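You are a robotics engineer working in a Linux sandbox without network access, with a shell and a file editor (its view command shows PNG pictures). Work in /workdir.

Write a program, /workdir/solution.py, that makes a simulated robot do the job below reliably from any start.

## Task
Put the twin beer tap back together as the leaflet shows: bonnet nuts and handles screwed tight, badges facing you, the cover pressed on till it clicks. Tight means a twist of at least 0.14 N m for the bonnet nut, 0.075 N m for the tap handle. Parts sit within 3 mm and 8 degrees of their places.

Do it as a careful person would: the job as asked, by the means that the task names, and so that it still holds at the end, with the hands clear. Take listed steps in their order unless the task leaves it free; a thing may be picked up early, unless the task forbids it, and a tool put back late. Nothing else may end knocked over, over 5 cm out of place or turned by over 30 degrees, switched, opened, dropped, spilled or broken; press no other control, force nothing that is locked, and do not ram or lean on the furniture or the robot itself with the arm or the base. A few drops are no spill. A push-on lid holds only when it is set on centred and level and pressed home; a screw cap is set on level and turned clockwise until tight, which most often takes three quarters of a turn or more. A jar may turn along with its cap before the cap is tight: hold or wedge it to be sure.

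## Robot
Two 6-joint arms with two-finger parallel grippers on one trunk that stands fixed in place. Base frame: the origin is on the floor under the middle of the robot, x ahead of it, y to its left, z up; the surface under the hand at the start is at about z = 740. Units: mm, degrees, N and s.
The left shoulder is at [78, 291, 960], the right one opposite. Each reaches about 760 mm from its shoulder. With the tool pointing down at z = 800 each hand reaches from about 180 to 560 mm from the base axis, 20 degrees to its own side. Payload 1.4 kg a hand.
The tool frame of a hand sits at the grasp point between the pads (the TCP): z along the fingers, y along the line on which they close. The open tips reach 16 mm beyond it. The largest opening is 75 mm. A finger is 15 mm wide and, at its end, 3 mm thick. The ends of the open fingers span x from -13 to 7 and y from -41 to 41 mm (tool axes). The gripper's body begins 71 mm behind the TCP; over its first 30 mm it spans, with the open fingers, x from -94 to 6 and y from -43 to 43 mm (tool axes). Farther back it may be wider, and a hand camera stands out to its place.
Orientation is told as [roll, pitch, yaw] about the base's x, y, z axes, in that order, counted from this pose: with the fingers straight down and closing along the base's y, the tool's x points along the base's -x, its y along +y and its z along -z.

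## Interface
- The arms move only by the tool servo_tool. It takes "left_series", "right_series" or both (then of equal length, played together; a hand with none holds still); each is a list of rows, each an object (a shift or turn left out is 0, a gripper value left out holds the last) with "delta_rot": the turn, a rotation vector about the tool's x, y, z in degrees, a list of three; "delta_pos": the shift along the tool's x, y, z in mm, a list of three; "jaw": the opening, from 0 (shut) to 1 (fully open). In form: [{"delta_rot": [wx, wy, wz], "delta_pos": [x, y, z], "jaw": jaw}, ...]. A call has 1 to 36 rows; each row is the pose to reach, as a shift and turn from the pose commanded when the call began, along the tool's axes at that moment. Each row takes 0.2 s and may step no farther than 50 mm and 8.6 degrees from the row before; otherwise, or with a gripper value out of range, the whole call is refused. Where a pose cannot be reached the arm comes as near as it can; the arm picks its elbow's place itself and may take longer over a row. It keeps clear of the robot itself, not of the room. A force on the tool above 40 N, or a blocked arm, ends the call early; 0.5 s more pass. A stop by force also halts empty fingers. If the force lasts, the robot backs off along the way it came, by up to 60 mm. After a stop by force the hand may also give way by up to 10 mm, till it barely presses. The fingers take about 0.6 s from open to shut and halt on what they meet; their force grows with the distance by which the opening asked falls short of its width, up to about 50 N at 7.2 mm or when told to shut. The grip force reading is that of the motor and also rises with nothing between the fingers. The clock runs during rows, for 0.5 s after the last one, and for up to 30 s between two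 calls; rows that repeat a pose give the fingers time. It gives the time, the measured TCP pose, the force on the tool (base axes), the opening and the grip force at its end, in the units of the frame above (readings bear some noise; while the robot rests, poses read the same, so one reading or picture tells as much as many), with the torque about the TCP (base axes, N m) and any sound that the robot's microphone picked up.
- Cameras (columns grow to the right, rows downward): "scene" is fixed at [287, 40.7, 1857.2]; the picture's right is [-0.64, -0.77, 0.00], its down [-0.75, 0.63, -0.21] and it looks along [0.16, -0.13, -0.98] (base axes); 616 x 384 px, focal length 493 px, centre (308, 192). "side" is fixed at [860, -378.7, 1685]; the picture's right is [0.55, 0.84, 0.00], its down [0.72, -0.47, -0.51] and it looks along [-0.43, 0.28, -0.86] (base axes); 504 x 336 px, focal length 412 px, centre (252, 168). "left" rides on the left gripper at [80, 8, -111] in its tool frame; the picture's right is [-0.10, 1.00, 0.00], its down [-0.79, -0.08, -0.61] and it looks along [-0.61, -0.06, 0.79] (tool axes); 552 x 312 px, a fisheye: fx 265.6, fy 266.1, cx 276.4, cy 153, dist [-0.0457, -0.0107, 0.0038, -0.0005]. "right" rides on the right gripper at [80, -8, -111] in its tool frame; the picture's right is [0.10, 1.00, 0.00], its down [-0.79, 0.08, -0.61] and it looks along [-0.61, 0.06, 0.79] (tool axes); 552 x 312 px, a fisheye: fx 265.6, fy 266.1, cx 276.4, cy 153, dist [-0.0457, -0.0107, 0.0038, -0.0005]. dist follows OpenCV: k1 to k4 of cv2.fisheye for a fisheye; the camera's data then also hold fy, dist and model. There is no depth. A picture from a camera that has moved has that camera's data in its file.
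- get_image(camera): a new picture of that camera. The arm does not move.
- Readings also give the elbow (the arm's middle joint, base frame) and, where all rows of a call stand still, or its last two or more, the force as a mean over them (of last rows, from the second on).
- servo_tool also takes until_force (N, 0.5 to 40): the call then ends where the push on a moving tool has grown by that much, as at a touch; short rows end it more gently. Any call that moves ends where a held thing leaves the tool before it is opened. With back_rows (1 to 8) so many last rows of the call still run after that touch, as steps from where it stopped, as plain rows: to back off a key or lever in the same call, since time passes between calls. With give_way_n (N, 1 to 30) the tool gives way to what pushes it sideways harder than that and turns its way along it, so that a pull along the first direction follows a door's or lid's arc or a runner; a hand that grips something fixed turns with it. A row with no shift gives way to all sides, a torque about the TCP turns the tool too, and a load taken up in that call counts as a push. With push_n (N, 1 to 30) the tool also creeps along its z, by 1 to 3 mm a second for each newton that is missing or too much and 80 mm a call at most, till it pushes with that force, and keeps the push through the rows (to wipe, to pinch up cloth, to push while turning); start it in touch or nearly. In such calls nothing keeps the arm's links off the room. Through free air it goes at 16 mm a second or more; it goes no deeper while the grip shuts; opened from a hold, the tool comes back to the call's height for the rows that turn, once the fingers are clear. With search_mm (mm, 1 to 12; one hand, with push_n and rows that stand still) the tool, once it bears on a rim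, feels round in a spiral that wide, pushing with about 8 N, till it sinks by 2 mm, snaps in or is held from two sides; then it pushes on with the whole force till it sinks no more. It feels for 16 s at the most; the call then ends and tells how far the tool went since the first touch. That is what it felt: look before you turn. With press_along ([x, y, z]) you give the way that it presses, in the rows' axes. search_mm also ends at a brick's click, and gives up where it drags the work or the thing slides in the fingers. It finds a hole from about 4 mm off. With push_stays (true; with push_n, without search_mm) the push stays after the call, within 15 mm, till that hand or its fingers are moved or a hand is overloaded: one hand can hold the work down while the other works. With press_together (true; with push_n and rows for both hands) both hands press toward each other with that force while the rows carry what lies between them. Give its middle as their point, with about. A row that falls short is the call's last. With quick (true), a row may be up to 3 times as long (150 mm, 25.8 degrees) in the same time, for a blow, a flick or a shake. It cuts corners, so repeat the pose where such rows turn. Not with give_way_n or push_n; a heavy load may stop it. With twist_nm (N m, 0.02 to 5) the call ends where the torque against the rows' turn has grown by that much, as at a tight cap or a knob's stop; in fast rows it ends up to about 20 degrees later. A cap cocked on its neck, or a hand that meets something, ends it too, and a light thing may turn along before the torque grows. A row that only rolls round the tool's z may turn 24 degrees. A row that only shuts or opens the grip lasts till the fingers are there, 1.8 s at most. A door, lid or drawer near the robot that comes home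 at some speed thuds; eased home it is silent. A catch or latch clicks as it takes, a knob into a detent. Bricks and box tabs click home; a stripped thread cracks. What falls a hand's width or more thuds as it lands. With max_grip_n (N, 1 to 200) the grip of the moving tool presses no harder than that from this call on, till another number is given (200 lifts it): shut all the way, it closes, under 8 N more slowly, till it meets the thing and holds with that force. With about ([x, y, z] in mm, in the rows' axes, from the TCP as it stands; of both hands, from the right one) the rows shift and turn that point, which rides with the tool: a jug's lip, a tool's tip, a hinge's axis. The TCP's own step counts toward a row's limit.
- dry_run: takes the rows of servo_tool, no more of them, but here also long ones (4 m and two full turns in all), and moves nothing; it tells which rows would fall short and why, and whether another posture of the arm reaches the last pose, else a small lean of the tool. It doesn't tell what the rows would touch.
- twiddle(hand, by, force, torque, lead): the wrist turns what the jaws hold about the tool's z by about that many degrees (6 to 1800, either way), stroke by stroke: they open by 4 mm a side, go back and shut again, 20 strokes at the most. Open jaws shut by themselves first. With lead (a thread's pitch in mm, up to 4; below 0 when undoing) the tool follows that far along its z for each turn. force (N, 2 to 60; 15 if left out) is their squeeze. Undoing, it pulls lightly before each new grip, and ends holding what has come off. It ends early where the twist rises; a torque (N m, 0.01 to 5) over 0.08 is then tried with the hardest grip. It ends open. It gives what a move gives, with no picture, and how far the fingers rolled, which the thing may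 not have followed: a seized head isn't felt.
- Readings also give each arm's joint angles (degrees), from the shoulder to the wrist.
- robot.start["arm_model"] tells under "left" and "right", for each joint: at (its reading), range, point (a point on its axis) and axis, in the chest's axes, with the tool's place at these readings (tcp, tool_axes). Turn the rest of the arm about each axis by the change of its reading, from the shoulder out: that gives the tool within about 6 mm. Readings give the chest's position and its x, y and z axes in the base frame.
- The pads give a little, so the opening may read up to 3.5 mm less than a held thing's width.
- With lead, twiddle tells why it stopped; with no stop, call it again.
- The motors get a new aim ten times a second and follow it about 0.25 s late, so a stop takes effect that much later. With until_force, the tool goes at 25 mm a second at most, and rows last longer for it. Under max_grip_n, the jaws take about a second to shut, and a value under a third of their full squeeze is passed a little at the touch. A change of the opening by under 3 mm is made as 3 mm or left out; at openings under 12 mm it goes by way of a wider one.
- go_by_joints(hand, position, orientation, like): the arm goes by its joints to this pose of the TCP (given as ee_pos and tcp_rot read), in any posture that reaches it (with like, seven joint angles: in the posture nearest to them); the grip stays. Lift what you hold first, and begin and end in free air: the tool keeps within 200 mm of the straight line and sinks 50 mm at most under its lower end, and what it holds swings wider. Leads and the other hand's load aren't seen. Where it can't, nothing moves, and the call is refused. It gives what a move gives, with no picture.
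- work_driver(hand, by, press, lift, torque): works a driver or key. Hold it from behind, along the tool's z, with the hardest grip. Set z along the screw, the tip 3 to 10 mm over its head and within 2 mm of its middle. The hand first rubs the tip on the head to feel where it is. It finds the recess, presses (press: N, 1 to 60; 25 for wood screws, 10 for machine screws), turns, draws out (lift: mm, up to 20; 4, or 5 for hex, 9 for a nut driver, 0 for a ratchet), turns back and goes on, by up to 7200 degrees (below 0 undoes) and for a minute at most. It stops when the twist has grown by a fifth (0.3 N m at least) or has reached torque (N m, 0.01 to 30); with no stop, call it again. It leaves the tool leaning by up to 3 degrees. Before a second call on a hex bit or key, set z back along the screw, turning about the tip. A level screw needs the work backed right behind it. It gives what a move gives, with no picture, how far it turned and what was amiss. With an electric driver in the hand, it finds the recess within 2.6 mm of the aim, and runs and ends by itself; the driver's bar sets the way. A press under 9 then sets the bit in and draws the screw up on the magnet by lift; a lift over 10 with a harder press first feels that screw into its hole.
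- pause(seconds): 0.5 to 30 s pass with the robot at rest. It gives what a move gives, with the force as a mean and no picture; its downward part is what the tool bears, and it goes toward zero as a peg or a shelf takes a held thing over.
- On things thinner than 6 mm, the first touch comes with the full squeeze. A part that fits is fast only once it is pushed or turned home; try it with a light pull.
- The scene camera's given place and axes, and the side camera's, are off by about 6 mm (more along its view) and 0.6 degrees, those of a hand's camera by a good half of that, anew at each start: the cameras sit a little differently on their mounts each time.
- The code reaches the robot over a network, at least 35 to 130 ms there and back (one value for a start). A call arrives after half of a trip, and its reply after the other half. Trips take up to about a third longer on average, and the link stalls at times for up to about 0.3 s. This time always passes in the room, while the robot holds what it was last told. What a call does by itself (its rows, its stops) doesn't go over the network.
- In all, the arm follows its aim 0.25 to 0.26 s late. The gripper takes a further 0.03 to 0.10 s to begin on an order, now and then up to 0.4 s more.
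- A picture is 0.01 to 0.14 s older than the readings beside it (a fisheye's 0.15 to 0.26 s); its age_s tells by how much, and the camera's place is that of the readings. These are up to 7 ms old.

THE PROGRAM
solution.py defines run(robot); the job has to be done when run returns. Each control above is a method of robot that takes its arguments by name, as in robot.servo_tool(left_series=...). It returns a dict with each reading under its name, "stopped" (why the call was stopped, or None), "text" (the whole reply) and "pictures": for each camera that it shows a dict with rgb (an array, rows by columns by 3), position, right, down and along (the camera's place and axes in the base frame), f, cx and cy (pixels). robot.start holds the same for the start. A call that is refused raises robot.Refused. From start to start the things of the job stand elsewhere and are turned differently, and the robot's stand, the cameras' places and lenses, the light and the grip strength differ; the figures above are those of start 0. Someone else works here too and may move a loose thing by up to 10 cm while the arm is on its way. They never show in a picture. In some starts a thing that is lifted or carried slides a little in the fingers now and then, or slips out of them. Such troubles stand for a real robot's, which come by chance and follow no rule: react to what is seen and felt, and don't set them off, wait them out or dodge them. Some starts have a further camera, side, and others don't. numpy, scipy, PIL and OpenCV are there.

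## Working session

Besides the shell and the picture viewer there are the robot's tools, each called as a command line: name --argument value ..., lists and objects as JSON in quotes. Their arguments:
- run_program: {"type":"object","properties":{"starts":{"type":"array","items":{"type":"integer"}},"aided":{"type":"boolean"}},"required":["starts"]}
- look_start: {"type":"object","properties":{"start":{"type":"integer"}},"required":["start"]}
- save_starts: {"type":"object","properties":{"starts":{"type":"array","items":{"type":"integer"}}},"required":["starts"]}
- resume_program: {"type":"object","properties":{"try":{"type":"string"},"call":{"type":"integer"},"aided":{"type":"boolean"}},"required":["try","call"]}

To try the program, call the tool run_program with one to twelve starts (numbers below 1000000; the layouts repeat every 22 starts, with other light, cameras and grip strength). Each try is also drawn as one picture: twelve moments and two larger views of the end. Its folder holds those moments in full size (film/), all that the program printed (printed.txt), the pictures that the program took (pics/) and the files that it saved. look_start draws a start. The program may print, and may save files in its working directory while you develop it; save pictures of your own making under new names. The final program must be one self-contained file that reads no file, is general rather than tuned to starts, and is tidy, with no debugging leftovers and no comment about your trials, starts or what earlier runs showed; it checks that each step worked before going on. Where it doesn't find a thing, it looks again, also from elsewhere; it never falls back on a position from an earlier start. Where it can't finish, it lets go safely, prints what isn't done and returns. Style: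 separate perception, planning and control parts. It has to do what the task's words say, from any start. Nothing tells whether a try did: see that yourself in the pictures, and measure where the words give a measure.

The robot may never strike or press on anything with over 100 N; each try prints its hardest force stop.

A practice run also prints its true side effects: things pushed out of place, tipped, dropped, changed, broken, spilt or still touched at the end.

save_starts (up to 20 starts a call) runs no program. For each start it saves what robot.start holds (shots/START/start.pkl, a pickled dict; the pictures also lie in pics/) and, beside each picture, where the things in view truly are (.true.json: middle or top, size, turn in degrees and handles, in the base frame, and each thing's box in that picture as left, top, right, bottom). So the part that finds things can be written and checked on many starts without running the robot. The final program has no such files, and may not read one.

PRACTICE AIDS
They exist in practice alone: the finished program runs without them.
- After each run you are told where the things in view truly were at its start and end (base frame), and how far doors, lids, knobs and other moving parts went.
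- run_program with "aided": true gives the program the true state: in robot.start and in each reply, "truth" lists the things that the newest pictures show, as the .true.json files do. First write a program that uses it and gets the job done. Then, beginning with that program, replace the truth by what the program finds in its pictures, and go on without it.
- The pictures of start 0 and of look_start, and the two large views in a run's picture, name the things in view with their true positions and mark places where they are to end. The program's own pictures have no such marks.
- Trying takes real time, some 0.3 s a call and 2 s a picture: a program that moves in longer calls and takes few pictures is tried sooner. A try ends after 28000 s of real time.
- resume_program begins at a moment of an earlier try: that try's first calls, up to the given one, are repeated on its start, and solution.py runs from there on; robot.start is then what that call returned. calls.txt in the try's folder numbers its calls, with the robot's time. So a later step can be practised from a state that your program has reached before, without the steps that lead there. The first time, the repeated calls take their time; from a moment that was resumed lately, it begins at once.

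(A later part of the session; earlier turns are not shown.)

View /workdir/v/m0.png

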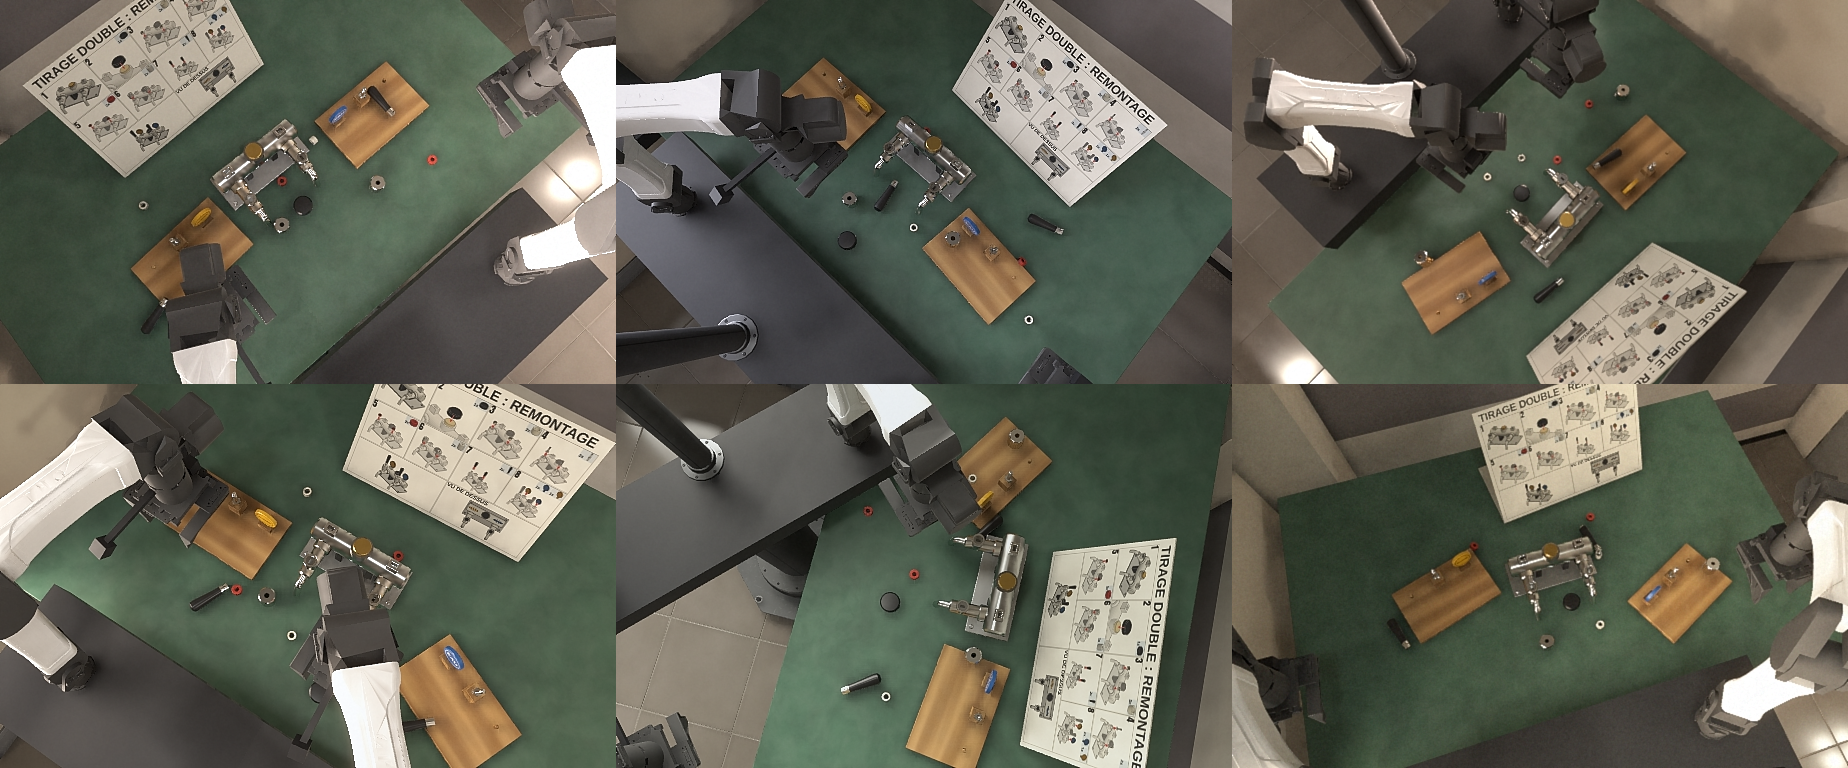

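View /workdir/v/m6.png

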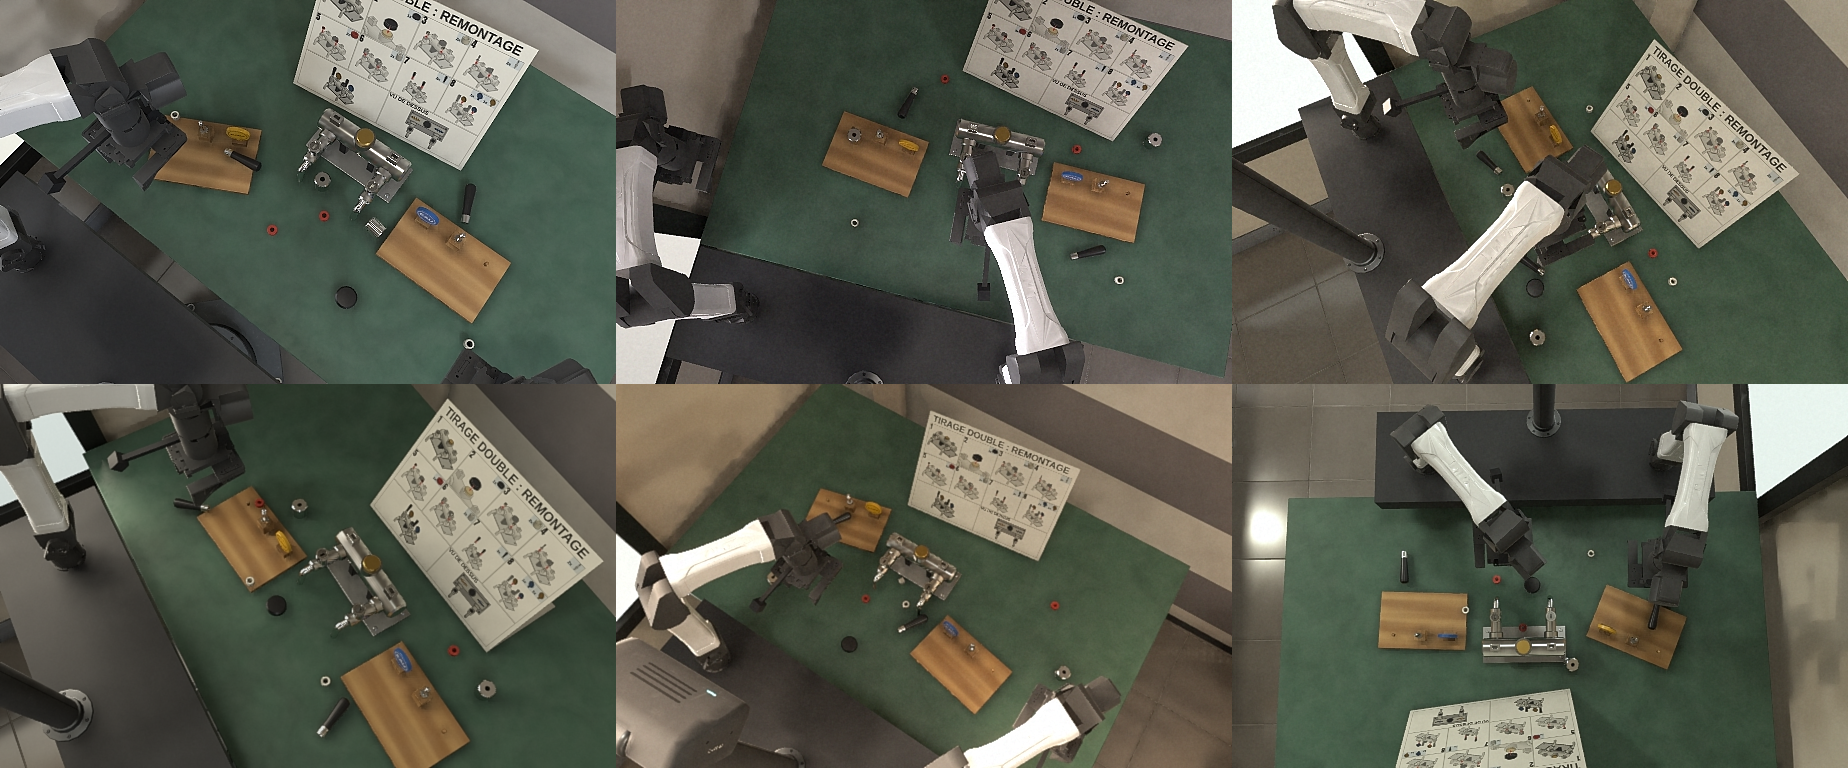

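View /workdir/v/m12.png

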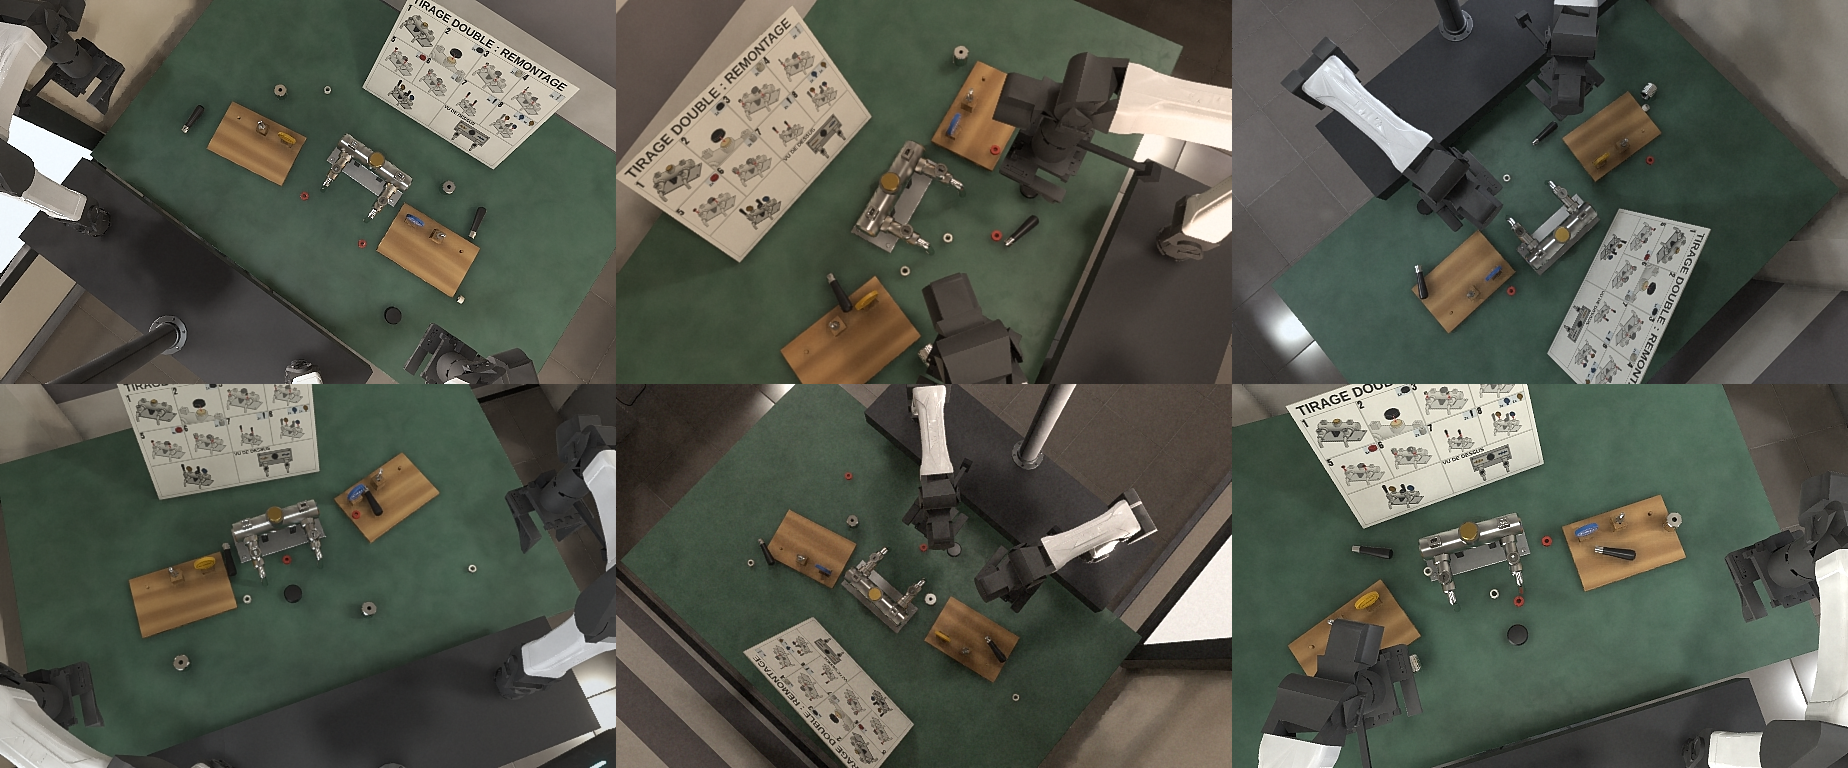

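```bash
mkdir -p /workdir/dev && cd /workdir/dev && cat > kin.py <<'E'
import math
import numpy as np
import cv2
from scipy.spatial.transform import Rotation as Rot

R_DOWN = np.diag([-1.0, 1.0, -1.0])
UP = np.array([0.0, 0.0, 1.0])

def rotv(v):
    return Rot.from_rotvec(np.radians(np.asarray(v, float))).as_matrix()
def rvec(R):
    return np.degrees(Rot.from_matrix(R).as_rotvec())
def rx(a): return rotv([a,0,0])
def ry(a): return rotv([0,a,0])
def rz(a): return rotv([0,0,a])
def from_rpy(rpy):
    return Rot.from_euler('xyz', rpy, degrees=True).as_matrix() @ R_DOWN
def to_rpy(R):
    return Rot.from_matrix(R @ R_DOWN).as_euler('xyz', degrees=True)
def tool_R(yaw, lean, roll=0):
    return rz(yaw) @ ry(-lean) @ R_DOWN @ rz(roll)
E
cat > e1.py <<'E'
import time
class Arm:
    def __init__(s, robot, side):
        s.r=robot; s.side=side
        s.p=np.array(robot.start[side+'_ee_pos'],float); s.R=from_rpy(robot.start[side+'_tcp_rot'])
    def go(s,p,R,**kw):
        p=np.array(p,float)
        dp=s.R.T@(p-s.p); dr=rvec(s.R.T@R)
        n=max(1,int(np.ceil(max(np.linalg.norm(dp)/35,np.linalg.norm(dr)/7))))
        rows=[dict(delta_pos=list(dp*(i+1)/n),delta_rot=list(dr*(i+1)/n)) for i in range(n)]
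        rows+=[rows[-1]]*1
        t=time.time()
        o=s.r.servo_tool(**{s.side+'_series':rows},**kw)
        s.p=p;s.R=R
        print('GO',p,to_rpy(R).round(1),'wall',round(time.time()-t,2),list(o.get('pictures',{})))
        print(o['text'])
        return o
def run(robot):
    print([a for a in dir(robot) if not a.startswith('_')])
    L=Arm(robot,'left')
    for p,R in [((450,100,1020),tool_R(-20,20)),((640,20,1000),tool_R(-10,30)),((720,0,950),tool_R(-10,35)),((560,-20,930),tool_R(-30,25))]:
        L.go(p,R)
        t=time.time(); o=robot.get_image(camera='left'); print('img',time.time()-t, o.keys())
    print(o['text'])
    print(robot.dry_run(left_series=[dict(delta_pos=[-300,0,0])])['text'])
E
cat kin.py e1.py > ../solution.py
```

```text
(no output)
```

run_program --starts '[0]'

```text
start 0: the program ran to its end; ended at 6 s after 9 calls; force stops 0; side effects: none; picture: runs/002_start0/film.png
truly, at the start (base frame, mm): seat ring middle [669.0, 201.0, 746.0], turned -77.0 degrees; ball lever middle [547.0, 189.0, 788.0], turned -85.0 degrees; friction ring middle [512.0, -75.0, 744.0], turned -126.0 degrees; beer badge middle [553.0, 114.0, 783.0], turned -85.0 degrees; seat ring middle [540.0, -192.0, 749.0], turned 3.0 degrees; ball lever middle [542.0, -339.0, 788.0], turned -89.0 degrees; friction ring middle [329.0, -373.0, 744.0], turned -37.0 degrees; water badge middle [540.0, -264.0, 783.0], turned -89.0 degrees; bonnet nut middle [431.0, -10.0, 757.0], turned -172.0 degrees; tap handle middle [456.0, 322.0, 755.0], turned 47.0 degrees; bonnet nut middle [366.0, -233.0, 757.0], turned 152.0 degrees; tap handle middle [508.0, -372.0, 761.0], turned 179.0 degrees; manifold cover middle [438.0, -75.0, 747.0], turned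 -50.0 degrees; parts board middle [507.0, 186.0, 759.0], turned -85.0 degrees; parts board middle [502.0, -340.0, 759.0], turned -89.0 degrees
truly, at the end (base frame, mm): seat ring middle [669.0, 201.0, 746.0], turned -77.0 degrees; ball lever middle [547.0, 189.0, 788.0], turned -85.0 degrees; friction ring middle [512.0, -75.0, 744.0], turned -126.0 degrees; beer badge middle [553.0, 114.0, 783.0], turned -85.0 degrees; seat ring middle [540.0, -192.0, 749.0], turned 3.0 degrees; ball lever middle [542.0, -339.0, 788.0], turned -89.0 degrees; friction ring middle [329.0, -373.0, 744.0], turned -37.0 degrees; water badge middle [540.0, -264.0, 783.0], turned -89.0 degrees; bonnet nut middle [431.0, -10.0, 757.0], turned -172.0 degrees; tap handle middle [456.0, 322.0, 755.0], turned 47.0 degrees; bonnet nut middle [366.0, -233.0, 757.0], turned 152.0 degrees; tap handle middle [508.0, -372.0, 761.0], turned 179.0 degrees; manifold cover middle [438.0, -75.0, 747.0], turned -50.0 degrees; parts board middle [507.0, 186.0, 759.0], turned -85.0 degrees; parts board middle [502.0, -340.0, 759.0], turned -89.0 degrees
t_force: [-0.2, 0.0, 0.3]
right_ft_torque: [0.02, 0.0, 0.02]
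right_grip_width: 75.0
right_finger_force: 0.1
right_joint angles: [-30.9, 4.3, 0.0, 95.3, 80.0, 90.6, -30.6]
right_elbow: [93.9, -320.0, 1222.9]
left joints allow a turn about the tool's z of: [130.0, -110.0]
chest position: [-0.0, 0.1, 959.9]
chest axes: [[1.0, 0.0, 0.0], [0.0, 1.0, 0.0], [0.0, 0.0, 1.0]]
img 0.5312442779541016 dict_keys(['stopped', 'text', 'taken', 'pictures'])
GO [720.   0. 950.] [  0. -35. -10.] wall 0.32 []
time: 4.0
left_ee_pos: [520.2, 67.7, 1005.4]
left_tcp_rot: [-0.3, -25.4, -17.2]
left_ft_force: [1.7, -1.9, -1.6]
left_ft_torque: [-0.15, -0.23, -0.06]
left_grip_width: 75.0
left_finger_force: 0.1
left_joint angles: [27.3, 55.9, 0.0, 16.0, 83.0, 94.0, 9.1]
left_elbow: [272.0, 191.0, 1107.9]
left hand out of reach, approached as far as the arm can: row 1 (row 1: the arm can't take that pose from this posture; short by 22.0 mm and 1.0 degrees)
right_ee_pos: [266.6, -451.5, 1001.1]
right_tcp_rot: [-0.7, 0.0, -0.3]
right_ft_force: [0.1, -0.6, 0.7]
right_ft_torque: [0.0, 0.03, 0.02]
right_grip_width: 75.0
right_finger_force: 0.0
right_joint angles: [-30.9, 4.3, 0.0, 95.3, 80.0, 90.6, -30.6]
right_elbow: [93.9, -320.0, 1222.9]
left joints allow a turn about the tool's z of: [130.0, -110.0]
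chest position: [-0.0, 0.1, 959.9]
chest axes: [[1.0, 0.0, 0.0], [0.0, 1.0, 0.0], [0.0, 0.0, 1.0]]
img 0.6131572723388672 dict_keys(['stopped', 'text', 'taken', 'pictures'])
GO [560. -20. 930.] [  0. -25. -30.] wall 0.48 []
time: 5.9
left_ee_pos: [352.0, 74.6, 1016.2]
left_tcp_rot: [-3.3, -14.2, -35.6]
left_ft_force: [2.7, -2.8, 2.5]
left_ft_torque: [0.05, 0.07, 0.05]
left_grip_width: 75.0
left_finger_force: 0.2
left_joint angles: [36.2, 18.8, 0.0, 73.5, 73.4, 86.9, 0.6]
left_elbow: [144.9, 238.0, 1210.1]
right_ee_pos: [266.6, -451.6, 1001.1]
right_tcp_rot: [-0.7, 0.0, -0.3]
right_ft_force: [-0.2, 0.3, -0.3]
right_ft_torque: [0.0, 0.03, 0.01]
right_grip_width: 75.0
right_finger_force: 0.1
right_joint angles: [-30.9, 4.3, 0.0, 95.3, 80.1, 90.6, -30.6]
right_elbow: [93.9, -320.0, 1222.9]
left joints allow a turn about the tool's z of: [120.0, -120.0]
chest position: [-0.0, 0.1, 959.9]
chest axes: [[1.0, 0.0, 0.0], [0.0, 1.0, 0.0], [0.0, 0.0, 1.0]]
img 1.0324699878692627 dict_keys(['stopped', 'text', 'taken', 'pictures'])
taken
left hand would fall short: row 1 (row 1: joint 4 at its end (1 is at the shoulder); short by 235.0 mm and 0.0 degrees; no clear posture reaches the last pose from here)
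```

```bash
cd /workdir/runs/002_start0; ls . pics film; cat calls.txt | cut -c1-200; grep -v "^right\|^chest" printed.txt | head -40
```

```text
.:
calls.txt
film
film.png
pics
printed.txt
solution.py

film:
00_0s.png
01_0s.png
02_0s.png
03_6s.png
04_6s.png
05_6s.png
06_6s.png
07_6s.png
08_6s.png
09_6s.png
10_6s.png
11_6s.png

pics:
000_left.json
000_left.png
000_right.json
000_right.png
000_scene.json
000_scene.png
000_side.json
000_side.png
002_left.json
002_left.png
004_left.json
004_left.png
006_left.json
006_left.png
009_left.json
009_left.png
1 1.8 s servo_tool
2 1.9 s get_image
3 2.9 s servo_tool
4 3.0 s get_image
5 4.0 s servo_tool
6 4.1 s get_image
7 5.9 s servo_tool
8 6.0 s get_image
9 6.1 s dry_run
['Refused', 'start']
GO [ 450.  100. 1020.] [  0. -20. -20.] wall 0.46 []
time: 1.8
left_ee_pos: [449.3, 99.7, 1021.6]
left_tcp_rot: [0.0, -20.0, -19.8]
left_ft_force: [2.0, -0.4, 1.9]
left_ft_torque: [-0.03, 0.03, 0.04]
left_grip_width: 75.0
left_finger_force: 0.0
left_joint angles: [27.5, 31.3, 0.0, 54.7, 74.2, 92.6, 7.2]
left_elbow: [198.9, 226.9, 1185.9]
left joints allow a turn about the tool's z of: [130.0, -110.0]
img 0.7268452644348145 dict_keys(['stopped', 'text', 'taken', 'pictures'])
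GO [ 640.   20. 1000.] [ -0. -30. -10.] wall 0.33 []
time: 2.9
left_ee_pos: [511.6, 71.4, 1018.1]
left_tcp_rot: [-0.4, -25.4, -17.4]
left_ft_force: [-3.3, 1.2, -2.1]
left_ft_torque: [-0.11, -0.17, -0.02]
left_grip_width: 75.0
left_finger_force: 0.0
left_joint angles: [27.3, 52.8, 0.0, 18.7, 83.4, 93.9, 9.0]
left_elbow: [265.0, 194.1, 1120.0]
left hand out of reach, approached as far as the arm can: row 2 (row 2: joint 4 at its end (1 is at the shoulder); short by 8.0 mm and 0.0 degrees)
left joints allow a turn about the tool's z of: [130.0, -110.0]
img 0.5312442779541016 dict_keys(['stopped', 'text', 'taken', 'pictures'])
GO [720.   0. 950.] [  0. -35. -10.] wall 0.32 []
time: 4.0
left_ee_pos: [520.2, 67.7, 1005.4]
left_tcp_rot: [-0.3, -25.4, -17.2]
left_ft_force: [1.7, -1.9, -1.6]
left_ft_torque: [-0.15, -0.23, -0.06]
left_grip_width: 75.0
left_finger_force: 0.1
left_joint angles: [27.3, 55.9, 0.0, 16.0, 83.0, 94.0, 9.1]
left_elbow: [272.0, 191.0, 1107.9]
left hand out of reach, approached as far as the arm can: row 1 (row 1: the arm can't take that pose from this posture; short by 22.0 mm and 1.0 degrees)
left joints allow a turn about the tool's z of: [130.0, -110.0]
img 0.6131572723388672 dict_keys(['stopped', 'text', 'taken', 'pictures'])
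GO [560. -20. 930.] [  0. -25. -30.] wall 0.48 []
```

```bash
cd /workdir/dev && cat > fitkin.py <<'E'
from kin import *
import pickle
from scipy.optimize import least_squares
def fk(q,side,P):
    L1,L2,off,L3,L4,X=P
    sg=1 if side=='left' else -1
    h=-sg*q[0]
    H=rz(h); S=np.array([60,300*sg,0.])+H@[20,0,0]
    d=lambda a:H@np.array([math.sin(math.radians(a)),0,math.cos(math.radians(a))])
    W=S+L1*d(q[1])+L2*d(q[1]+q[3]-off)
    a=q[1]+q[3]+q[4]
    Y=W+L3*d(a)
    R=H@ry(a-180)@rx(sg*(q[5]-90))@R_DOWN@rz(-sg*q[6])
    return Y+L4*R[:,2]+X*R[:,0],R
D=[]
for s in range(20):
    d=pickle.load(open(f'../shots/{s}/start.pkl','rb'))
    for side in('left','right'):
        m=d['arm_model'][side]; D.append((m['at'],side,np.array(m['tcp']),np.array(m['tool_axes']).T))
D.append(([27.5,31.3,0,54.7,74.2,92.6,7.2],'left',np.array([449.3,99.7,61.6]),from_rpy([0,-20,-19.8])))
D.append(([27.3,55.9,0,16,83,94,9.1],'left',np.array([520.2,67.7,45.4]),from_rpy([-.3,-25.4,-17.2])))
D.append(([36.2, 18.8, 0.0, 73.5, 73.4, 86.9, 0.6],'left',np.array([352.0, 74.6, 56.2]),from_rpy([-3.3, -14.2, -35.6])))
P0=[264,252.3,13.77,73.8,166.7,44.5]
f=lambda P:np.concatenate([fk(q,s,P)[0]-p for q,s,p,R in D]+[0.05*(np.array(P)-P0)])
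r=least_squares(f,P0);print(r.x,np.abs(r.fun).max())
print(max(np.linalg.norm(rvec(fk(q,s,r.x)[1].T@R)) for q,s,p,R in D))
for q,s,p,R in D[-5:]:print((fk(q,s,r.x)[0]-p).round(2),rvec(fk(q,s,r.x)[1].T@R).round(2))
E
python3 fitkin.py; cd ..; python3 -c "
from PIL import Image
W=Image.new('RGB',(1104*1,624*2))
for i,n in enumerate(['006','009']):
    W.paste(Image.open(f'runs/002_start0/pics/{n}_left.png').resize((1104,624),Image.LANCZOS),(0,624*i))
W.save('v/a.png')"
```

```text
[263.94446169 252.23220098  13.73321433  73.74681891 166.37577912
  43.98658892] 0.3751348092698876
0.08640662677453274
[ 0.01 -0.05 -0.03] [-0. -0. -0.]
[ 0.03 -0.02 -0.04] [ 0.   -0.01  0.01]
[-0.13  0.01 -0.03] [-0.02 -0.04 -0.04]
[-0.05  0.05 -0.33] [-0.02 -0.01 -0.04]
[ 0.11 -0.11  0.38] [0.05 0.07 0.01]
```

View /workdir/v/a.png

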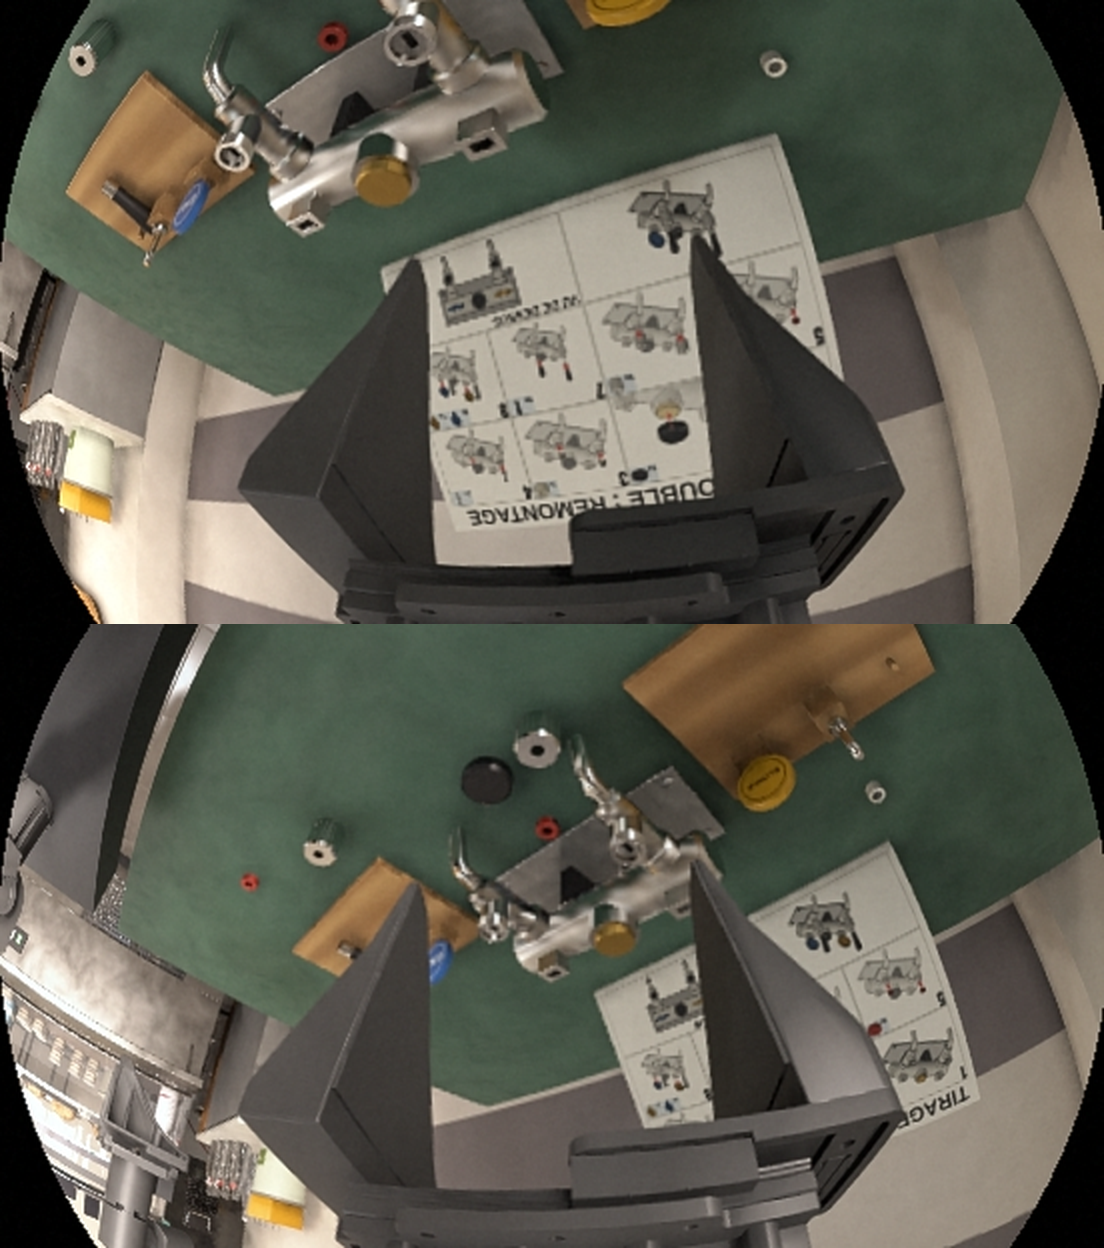

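```bash
cd /workdir/dev && cat >> kin.py <<'E'

UPPER, FORE, FORE_BEND, WRIST, HAND, CRANK = 264.0, 252.25, 13.75, 73.8, 166.4, 44.0
Q_LOW = np.array([-148, -88, 18, -88, 2, -118.0])
Q_HIGH = np.array([173, 118, 175, 88, 178, 118.0])
def sgn(side): return 1.0 if side == 'left' else -1.0
def shoulder(side): return np.array([60.0, 300.0 * sgn(side), 960.0])

def fk(q, side):
    sg = sgn(side)
    H = rz(-sg * q[0])
    d = lambda a: H @ np.array([math.sin(math.radians(a)), 0, math.cos(math.radians(a))])
    S = shoulder(side) + H @ [20, 0, 0]
    E = S + UPPER * d(q[1])
    W = E + FORE * d(q[1] + q[2] - FORE_BEND)
    a = q[1] + q[2] + q[3]
    Y = W + WRIST * d(a)
    R = H @ ry(a - 180) @ rx(sg * (q[4] - 90)) @ R_DOWN @ rz(-sg * q[5])
    return Y + HAND * R[:, 2] + CRANK * R[:, 0], R

def ik(p, R, side):
    sg = sgn(side)
    Y = np.asarray(p) - HAND * R[:, 2] - CRANK * R[:, 0] - shoulder(side)
    h = math.atan2(Y[1], Y[0]); c, s = math.cos(h), math.sin(h)
    M = np.array([[c, s, 0], [-s, c, 0], [0, 0, 1]]) @ R
    z = M[:, 2]
    b = math.asin(max(-1, min(1, z[1])))
    a = math.atan2(z[0], z[2]) % (2 * math.pi)
    x0 = np.array([math.cos(a), 0, -math.sin(a)])
    roll = math.atan2(-x0 @ M[:, 1], x0 @ M[:, 0])
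    r = math.hypot(Y[0], Y[1]) - 20 - WRIST * math.sin(a)
    v = Y[2] - WRIST * math.cos(a)
    D = math.hypot(r, v)
    ce = (D * D - UPPER ** 2 - FORE ** 2) / (2 * UPPER * FORE)
    if abs(ce) > 1: return None
    e = math.acos(ce)
    q2 = math.atan2(r, v) - math.atan2(FORE * math.sin(e), UPPER + FORE * math.cos(e))
    q = np.degrees([-sg * h, q2, e, a - q2 - e, sg * b, -sg * roll])
    return q + [0, 0, FORE_BEND, -FORE_BEND, 90, 0]

def margin(p, R, side):
    q = ik(p, R, side)
    if q is None: return -99.0
    return float(min((q - Q_LOW).min(), (Q_HIGH - q).min()))
E
python3 - <<'E'
from kin import *
rng=np.random.default_rng(0)
for side in('left','right'):
    q=np.array([20,30,60,60,70,50.]);p,R=fk(q,side);print(ik(p,R,side))
# reach table: max radial distance vs lean and z, for roll 0 and 90
for z in (745,800,860,900,950,1000):
    out=[]
    for lean in(-20,-10,0,10,20,30,45,60,75,90):
        rs=[r for r in range(100,900,5) if margin([60+r,300,z],tool_R(0,lean),'left')>0]
        out.append(f'{lean}:{min(rs)}-{max(rs)}' if rs else f'{lean}:-')
    print(z,*out)
    out=[]
    for lean in(-20,-10,0,10,20,30,45,60,75,90):
        rs=[r for r in range(100,900,5) if margin([60+r,300,z],tool_R(0,lean,90),'left')>0]
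        out.append(f'{lean}:{min(rs)}-{max(rs)}' if rs else f'{lean}:-')
    print('   roll90',*out)
E
cat > cam.py <<'E'
def cam_R(pic):
    M = np.array([pic['right'], pic['down'], pic['along']], float).T
    u, _, vt = np.linalg.svd(M)
    return u @ vt
def project(pic, P, pose=None):
    C, R = pose if pose is not None else (np.array(pic['position']), cam_R(pic))
    X = (np.asarray(P, float) - C) @ R
    if pic.get('model') != 'fisheye':
        return np.stack([pic['cx'] + pic['f'] * X[..., 0] / X[..., 2], pic['cy'] + pic['f'] * X[..., 1] / X[..., 2]], -1)
    r = np.hypot(X[..., 0], X[..., 1]) + 1e-9
    t = np.arctan2(r, X[..., 2]); k = pic['dist']; t2 = t * t
    s = t * (1 + t2 * (k[0] + t2 * (k[1] + t2 * (k[2] + t2 * k[3])))) / r
    return np.stack([pic['cx'] + pic['f'] * X[..., 0] * s, pic['cy'] + pic['fy'] * X[..., 1] * s], -1)
def rays(pic, uv, pose=None):
    C, R = pose if pose is not None else (np.array(pic['position']), cam_R(pic))
    uv = np.asarray(uv, float)
    x = (uv[..., 0] - pic['cx']) / pic['f']; y = (uv[..., 1] - pic['cy']) / pic.get('fy', pic['f'])
    if pic.get('model') != 'fisheye':
        d = np.stack([x, y, np.ones_like(x)], -1)
    else:
        rd = np.hypot(x, y) + 1e-9; t = rd.copy(); k = pic['dist']
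        for _ in range(12):
            t2 = t * t; t = rd / (1 + t2 * (k[0] + t2 * (k[1] + t2 * (k[2] + t2 * k[3]))))
        d = np.stack([x / rd * np.sin(t), y / rd * np.sin(t), np.cos(t)], -1)
    d = d / np.linalg.norm(d, axis=-1, keepdims=True)
    return d @ R.T
def on_plane(pic, uv, z, pose=None):
    C = pose[0] if pose is not None else np.array(pic['position'])
    d = rays(pic, uv, pose)
    return C + d * ((z - C[2]) / d[..., 2])[..., None]
E
cat > util.py <<'E'
import json,glob,pickle,os
exec(open('/workdir/dev/kin.py').read()); exec(open('/workdir/dev/cam.py').read())
from PIL import Image
def load(path):
    p=json.load(open(path.replace('.png','.json'))); p['rgb']=np.array(Image.open(path).convert('RGB')); return p
def start(s): return pickle.load(open(f'/workdir/shots/{s}/start.pkl','rb'))
def truth(s):
    T={}
    for f in glob.glob(f'/workdir/shots/{s}/pics/*.true.json'):
        for t in json.load(open(f))['things']: T[(t['name'],tuple(t['centre']))]=t
    return list(T.values())
def sheet(ims,cols,path,scale=1):
    ims=[cv2.resize(i,None,fx=scale,fy=scale,interpolation=cv2.INTER_CUBIC) if scale!=1 else i for i in ims]
    h=max(i.shape[0] for i in ims);w=max(i.shape[1] for i in ims)
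    W=np.zeros((h*((len(ims)+cols-1)//cols),w*cols,3),np.uint8)
    for k,i in enumerate(ims):
        if i.ndim==2:i=np.dstack([i]*3)
        W[k//cols*h:k//cols*h+i.shape[0],k%cols*w:k%cols*w+i.shape[1]]=i
    Image.fromarray(W).save(path)
def tri(pics,uvs):
    A=np.zeros((3,3));b=np.zeros(3)
    for p,uv in zip(pics,uvs):
        d=rays(p,uv);M=np.eye(3)-np.outer(d,d);A+=M;b+=M@np.array(p['position'])
    return np.linalg.solve(A,b)
E
python3 - <<'E'
from util import *
# brass boss of every start, triangulated from both fixed cameras
for s in range(20):
    d=start(s); out=[]
    for c in('scene','side'):
        p=d['pictures'][c]; hsv=cv2.cvtColor(p['rgb'],cv2.COLOR_RGB2HSV)
    T=truth(s)
    print(s,d['pictures']['side']['position'],d['pictures']['side']['rgb'].shape,d['pictures']['scene']['f'],d['pictures']['left']['f'],d['pictures']['left']['rgb'].shape, d['pictures']['left'].get('model'))
p=start(4)['pictures']['scene']
print(on_plane(p,[[437,154],[405,360]],740), on_plane(p,[[390,197]],880))
p=start(0)['pictures']
print(tri([p['scene'],p['side']],[(253.5,151),(299,203)]))
print(on_plane(p['scene'],[[125,177],[264,64]],740))
E
```

```text
[20. 30. 60. 60. 70. 50.]
[20. 30. 60. 60. 70. 50.]
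745 -20:100-405 -10:100-450 0:100-490 10:100-530 20:145-575 30:190-615 45:245-670 60:330-715 75:470-740 90:585-745
   roll90 -20:100-445 -10:100-490 0:100-530 10:135-575 20:180-615 30:220-650 45:255-700 60:100-730 75:100-740 90:100-725
800 -20:100-395 -10:100-440 0:100-485 10:100-525 20:100-570 30:150-610 45:235-670 60:295-720 75:420-750 90:565-760
   roll90 -20:100-425 -10:100-480 0:100-525 10:100-570 20:145-610 30:200-650 45:270-700 60:100-740 75:100-755 90:100-745
860 -20:100-365 -10:100-420 0:100-470 10:100-510 20:100-555 30:100-600 45:130-660 60:270-715 75:330-755 90:520-770
   roll90 -20:100-390 -10:100-455 0:100-510 10:100-555 20:100-600 30:100-640 45:100-695 60:100-740 75:100-760 90:100-760
900 -20:100-330 -10:100-395 0:100-450 10:100-500 20:100-540 30:100-585 45:115-650 60:180-710 75:315-750 90:465-775
   roll90 -20:100-355 -10:100-430 0:100-495 10:100-540 20:100-585 30:100-630 45:100-690 60:100-735 75:100-765 90:100-770
950 -20:100-260 -10:100-345 0:100-415 10:100-475 20:100-520 30:100-565 45:100-635 60:155-700 75:215-745 90:340-770
   roll90 -20:100-265 -10:100-375 0:100-455 10:100-520 20:100-565 30:100-610 45:120-675 60:140-730 75:150-760 90:100-770
1000 -20:- -10:150-225 0:100-350 10:100-435 20:100-490 30:100-540 45:100-610 60:125-680 75:190-735 90:240-765
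   roll90 -20:- -10:- 0:130-395 10:105-480 20:100-540 30:105-590 45:125-655 60:145-715 75:160-755 90:330-770
0 [ 860.  -378.7 1685. ] (336, 504, 3) 493.0 265.6 (312, 552, 3) fisheye
1 [ 743.3  482.6 1490. ] (336, 504, 3) 438.6 265.6 (312, 552, 3) fisheye
2 [ 121.3 -680.9 1393.9] (336, 504, 3) 399.2 265.6 (312, 552, 3) fisheye
3 [ 169.2 -748.9 1380. ] (336, 504, 3) 518.0 265.6 (312, 552, 3) fisheye
4 [ 841.2 -389.6 1513.2] (336, 504, 3) 527.5 265.6 (312, 552, 3) fisheye
5 [1051.5  112.5 1624.4] (336, 504, 3) 463.8 265.6 (312, 552, 3) fisheye
6 [ 844.5 -751.2 1361.7] (336, 504, 3) 517.5 265.6 (312, 552, 3) fisheye
7 [1105.3 -374.7 1655.2] (336, 504, 3) 508.6 265.6 (312, 552, 3) fisheye
8 [ 960.7   50.1 1538.4] (336, 504, 3) 410.5 265.6 (312, 552, 3) fisheye
9 [1114.5  119.1 1496.1] (336, 504, 3) 527.5 265.6 (312, 552, 3) fisheye
10 [ 749.6 -806.3 1434.6] (336, 504, 3) 527.5 265.6 (312, 552, 3) fisheye
11 [ 334.  -707.1 1529. ] (336, 504, 3) 527.5 265.6 (312, 552, 3) fisheye
12 [ 789.7 -821.6 1437.8] (336, 504, 3) 428.6 265.6 (312, 552, 3) fisheye
13 [1111.8 -546.7 1435.2] (336, 504, 3) 492.3 265.6 (312, 552, 3) fisheye
14 [ 429.3 -774.2 1556.8] (336, 504, 3) 408.0 265.6 (312, 552, 3) fisheye
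15 [ -49.3 -577.  1980.1] (336, 504, 3) 470.2 265.6 (312, 552, 3) fisheye
16 [ -92.7 -808.9 1296.5] (336, 504, 3) 527.5 265.6 (312, 552, 3) fisheye
17 [ 483.1  488.3 1605. ] (336, 504, 3) 502.6 265.6 (312, 552, 3) fisheye
18 [ 102.1 -771.6 1401.6] (336, 504, 3) 381.6 265.6 (312, 552, 3) fisheye
19 [1113.5  170.  1392. ] (336, 504, 3) 472.5 265.6 (312, 552, 3) fisheye
[[454.96271367 566.21619215 740.        ]
 [790.0425007  264.14773419 740.        ]] [[489.28013595 394.06514619 880.        ]]
[585.61351625 -68.52951025 870.00448748]
[[ 772.08474619  190.80017249  740.        ]
 [ 785.6136641  -236.97552903  740.        ]]
```

```bash
cd /workdir/dev && cat > arm0.py <<'E'
import time
class Arm:
    def __init__(s, robot, side):
        s.r=robot; s.side=side; s.o=robot.start
        s.p=np.array(robot.start[side+'_ee_pos'],float); s.R=from_rpy(robot.start[side+'_tcp_rot'])
    def meas(s):
        return np.array(s.o[s.side+'_ee_pos'],float), from_rpy(s.o[s.side+'_tcp_rot'])
    def go(s,p,R=None,jaw=None,step=35,hold=1,say=True,**kw):
        p=np.array(p,float); R=s.R if R is None else R
        if margin(p,R,s.side)<0: print('UNREACHABLE',p); return None
        dp=s.R.T@(p-s.p); dr=rvec(s.R.T@R)
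        n=max(1,int(np.ceil(max(np.linalg.norm(dp)/step,np.linalg.norm(dr)/7))))
        rows=[dict(delta_pos=list(dp*(i+1)/n),delta_rot=list(dr*(i+1)/n)) for i in range(n)]
        if jaw is not None: rows[0]['jaw']=jaw
        rows+=[rows[-1]]*hold
        s.o=o=s.r.servo_tool(**{s.side+'_series':rows},**kw)
        s.p=p;s.R=R
        mp,mR=s.meas()
        if say: print('GO',p.round(1),'err',(mp-p).round(1),rvec(mR@R.T).round(1),'F',o[s.side+'_ft_force'],'w',o[s.side+'_grip_width'],o['stopped'],s.extra())
        return o
    def extra(s):
        return [l for l in s.o['text'].split('\n') if not l.startswith(('left_','right_','time','chest','left joints','right joints'))]
    def pic(s,cam=None):
        cam=cam or s.side
        return s.r.get_image(camera=cam)['pictures'][cam]
E
python3 - <<'E'
from util import *
p=start(4)['pictures']['scene']
print(on_plane(p,[[437,167],[405,361]],740), on_plane(p,[[390,197]],870),on_plane(p,[[559,155]],960))
E
cat > e1.py <<'E'
def run(robot):
    L=Arm(robot,'left')
    L.go((400,330,1040),tool_R(0,30))
    for y,x in ((560,560),(470,600),(390,640),(330,670)):
        h=np.degrees(np.arctan2(y-300,x-60))
        L.go((x-30,y,1010),tool_R(h,42)); L.pic()
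        L.go((x-50,y,960),tool_R(h,28)); L.pic()
E
cat kin.py cam.py arm0.py e1.py > ../solution.py
```

```text
[[479.7077115  549.84935497 740.        ]
 [791.73920313 263.04911379 740.        ]] [[488.78543905 396.20433107 870.        ]] [[586.818651   679.22961308 960.        ]]
```

```bash
cd /workdir/dev && cat > e1.py <<'E'
def best(p,side,yaw,lean):
    for l in range(lean,80,3):
        for dy in (0,-10,-20,-30):
            R=tool_R(yaw+dy,l)
            if margin(p,R,side)>2: return R
def run(robot):
    L=Arm(robot,'left')
    L.go((400,330,1040),tool_R(0,30))
    n=np.array([.68,.73,0]); t=np.array([.73,-.68,0])
    for a in (-170,-100,-30,40,110):
      for b,z in ((-20,930),(50,985)):
        p=np.array([636,406,z])+a*t+b*n
        R=best(p,'left',40,20)
        if R is not None: L.go(p,R); L.pic()
E
cat kin.py cam.py arm0.py e1.py > ../solution.py
```

```text
(no output)
```

run_program --starts '[4]'

```text
start 4: the program ran to its end; ended at 18 s after 21 calls; force stops 0; side effects: none; picture: runs/003_start4/film.png
truly, at the start (base frame, mm): seat ring middle [249.0, 481.0, 756.0], turned -26.0 degrees; ball lever middle [297.0, 541.0, 788.0], turned -77.0 degrees; friction ring middle [189.0, 243.0, 744.0], turned -117.0 degrees; beer badge middle [313.0, 468.0, 783.0], turned -77.0 degrees; seat ring middle [561.0, 73.0, 746.0], turned 150.0 degrees; ball lever middle [691.0, 216.0, 788.0], turned -52.0 degrees; friction ring middle [366.0, 258.0, 744.0], turned -81.0 degrees; water badge middle [645.0, 275.0, 783.0], turned -52.0 degrees; bonnet nut middle [222.0, 611.0, 767.0], turned -99.0 degrees; tap handle middle [363.0, 447.0, 751.0], turned -25.0 degrees; bonnet nut middle [581.0, 274.0, 767.0], turned -59.0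 degrees; tap handle middle [511.0, 41.0, 751.0], turned -101.0 degrees; manifold cover middle [392.0, 182.0, 747.0], turned -54.0 degrees; parts board middle [257.0, 532.0, 759.0], turned -77.0 degrees
truly, at the end (base frame, mm): seat ring middle [249.0, 481.0, 756.0], turned -26.0 degrees; ball lever middle [297.0, 541.0, 788.0], turned -77.0 degrees; friction ring middle [189.0, 243.0, 744.0], turned -117.0 degrees; beer badge middle [313.0, 468.0, 783.0], turned -77.0 degrees; seat ring middle [561.0, 73.0, 746.0], turned 150.0 degrees; ball lever middle [691.0, 216.0, 788.0], turned -52.0 degrees; friction ring middle [366.0, 258.0, 744.0], turned -81.0 degrees; water badge middle [645.0, 275.0, 783.0], turned -52.0 degrees; bonnet nut middle [222.0, 611.0, 767.0], turned -99.0 degrees; tap handle middle [363.0, 447.0, 751.0], turned -25.0 degrees; bonnet nut middle [581.0, 274.0, 767.0], turned -59.0 degrees; tap handle middle [511.0, 41.0, 751.0], turned -101.0 degrees; manifold cover middle [392.0, 182.0, 747.0], turned -54.0 degrees; leaflet middle [701.0, 475.0, 873.0], turned -43.0 degrees; parts board middle [659.0, 191.0, 759.0], turned -52.0 degrees
GO [ 400.  330. 1040.] err [-1.5  0.9  1.7] [ 0.3  0.3 -0.2] F [-1.7, -1.0, 0.0] w 75.1 None []
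GO [498.3 507.  930. ] err [0.  0.7 1.2] [ 0.  -0.4 -0.3] F [-0.7, 0.0, 0.5] w 75.1 None []
GO [545.9 558.1 985. ] err [ 1.8 -0.8  2.7] [-0.1 -0.8 -0.1] F [-7.9, -4.1, -4.1] w 75.1 None []
GO [549.4 459.4 930. ] err [ 0.1 -0.7  2.4] [ 0.1 -0.3 -0.2] F [-10.1, -3.4, -2.4] w 75.1 None []
GO [597.  510.5 985. ] err [ 2.6 -2.5  2.8] [-0.1 -0.3 -0.2] F [-8.2, -1.5, -3.6] w 75.1 None []
GO [600.5 411.8 930. ] err [0.1 1.6 2. ] [ 0.3 -0.4  0. ] F [-6.7, -1.2, -1.1] w 75.1 None []
GO [648.1 462.9 985. ] err [-1.3 -0.7 -0.6] [-0.5 -0.2 -0.1] F [-9.0, -1.9, -2.7] w 75.1 None []
GO [651.6 364.2 930. ] err [1.3 0.6 2.1] [ 0.1 -0.5  0. ] F [-7.1, 0.1, -0.8] w 75.1 None []
GO [699.2 415.3 985. ] err [-1.8 -0.8 -3.5] [-0.3  0.6  0.1] F [8.8, 0.6, 1.9] w 75.1 None []
GO [702.7 316.6 930. ] err [ 0.  -2.2 -0.7] [-0.  -0.1 -0.3] F [-5.0, -0.2, -1.8] w 75.1 None []
GO [750.3 367.7 985. ] err [ 0.9 -0.6  2.2] [-0.2 -0.5  0.4] F [-7.9, -0.7, -1.6] w 75.1 None []
```

```bash
cd /workdir/dev && python3 - <<'E'
from util import *
fs=sorted(glob.glob('../runs/003_start4/pics/0*_left.png'))[1:]
sheet([load(f)['rgb'][::-1,::-1] for f in fs],3,'../v/a.png')
E
```

```text
(no output)
```

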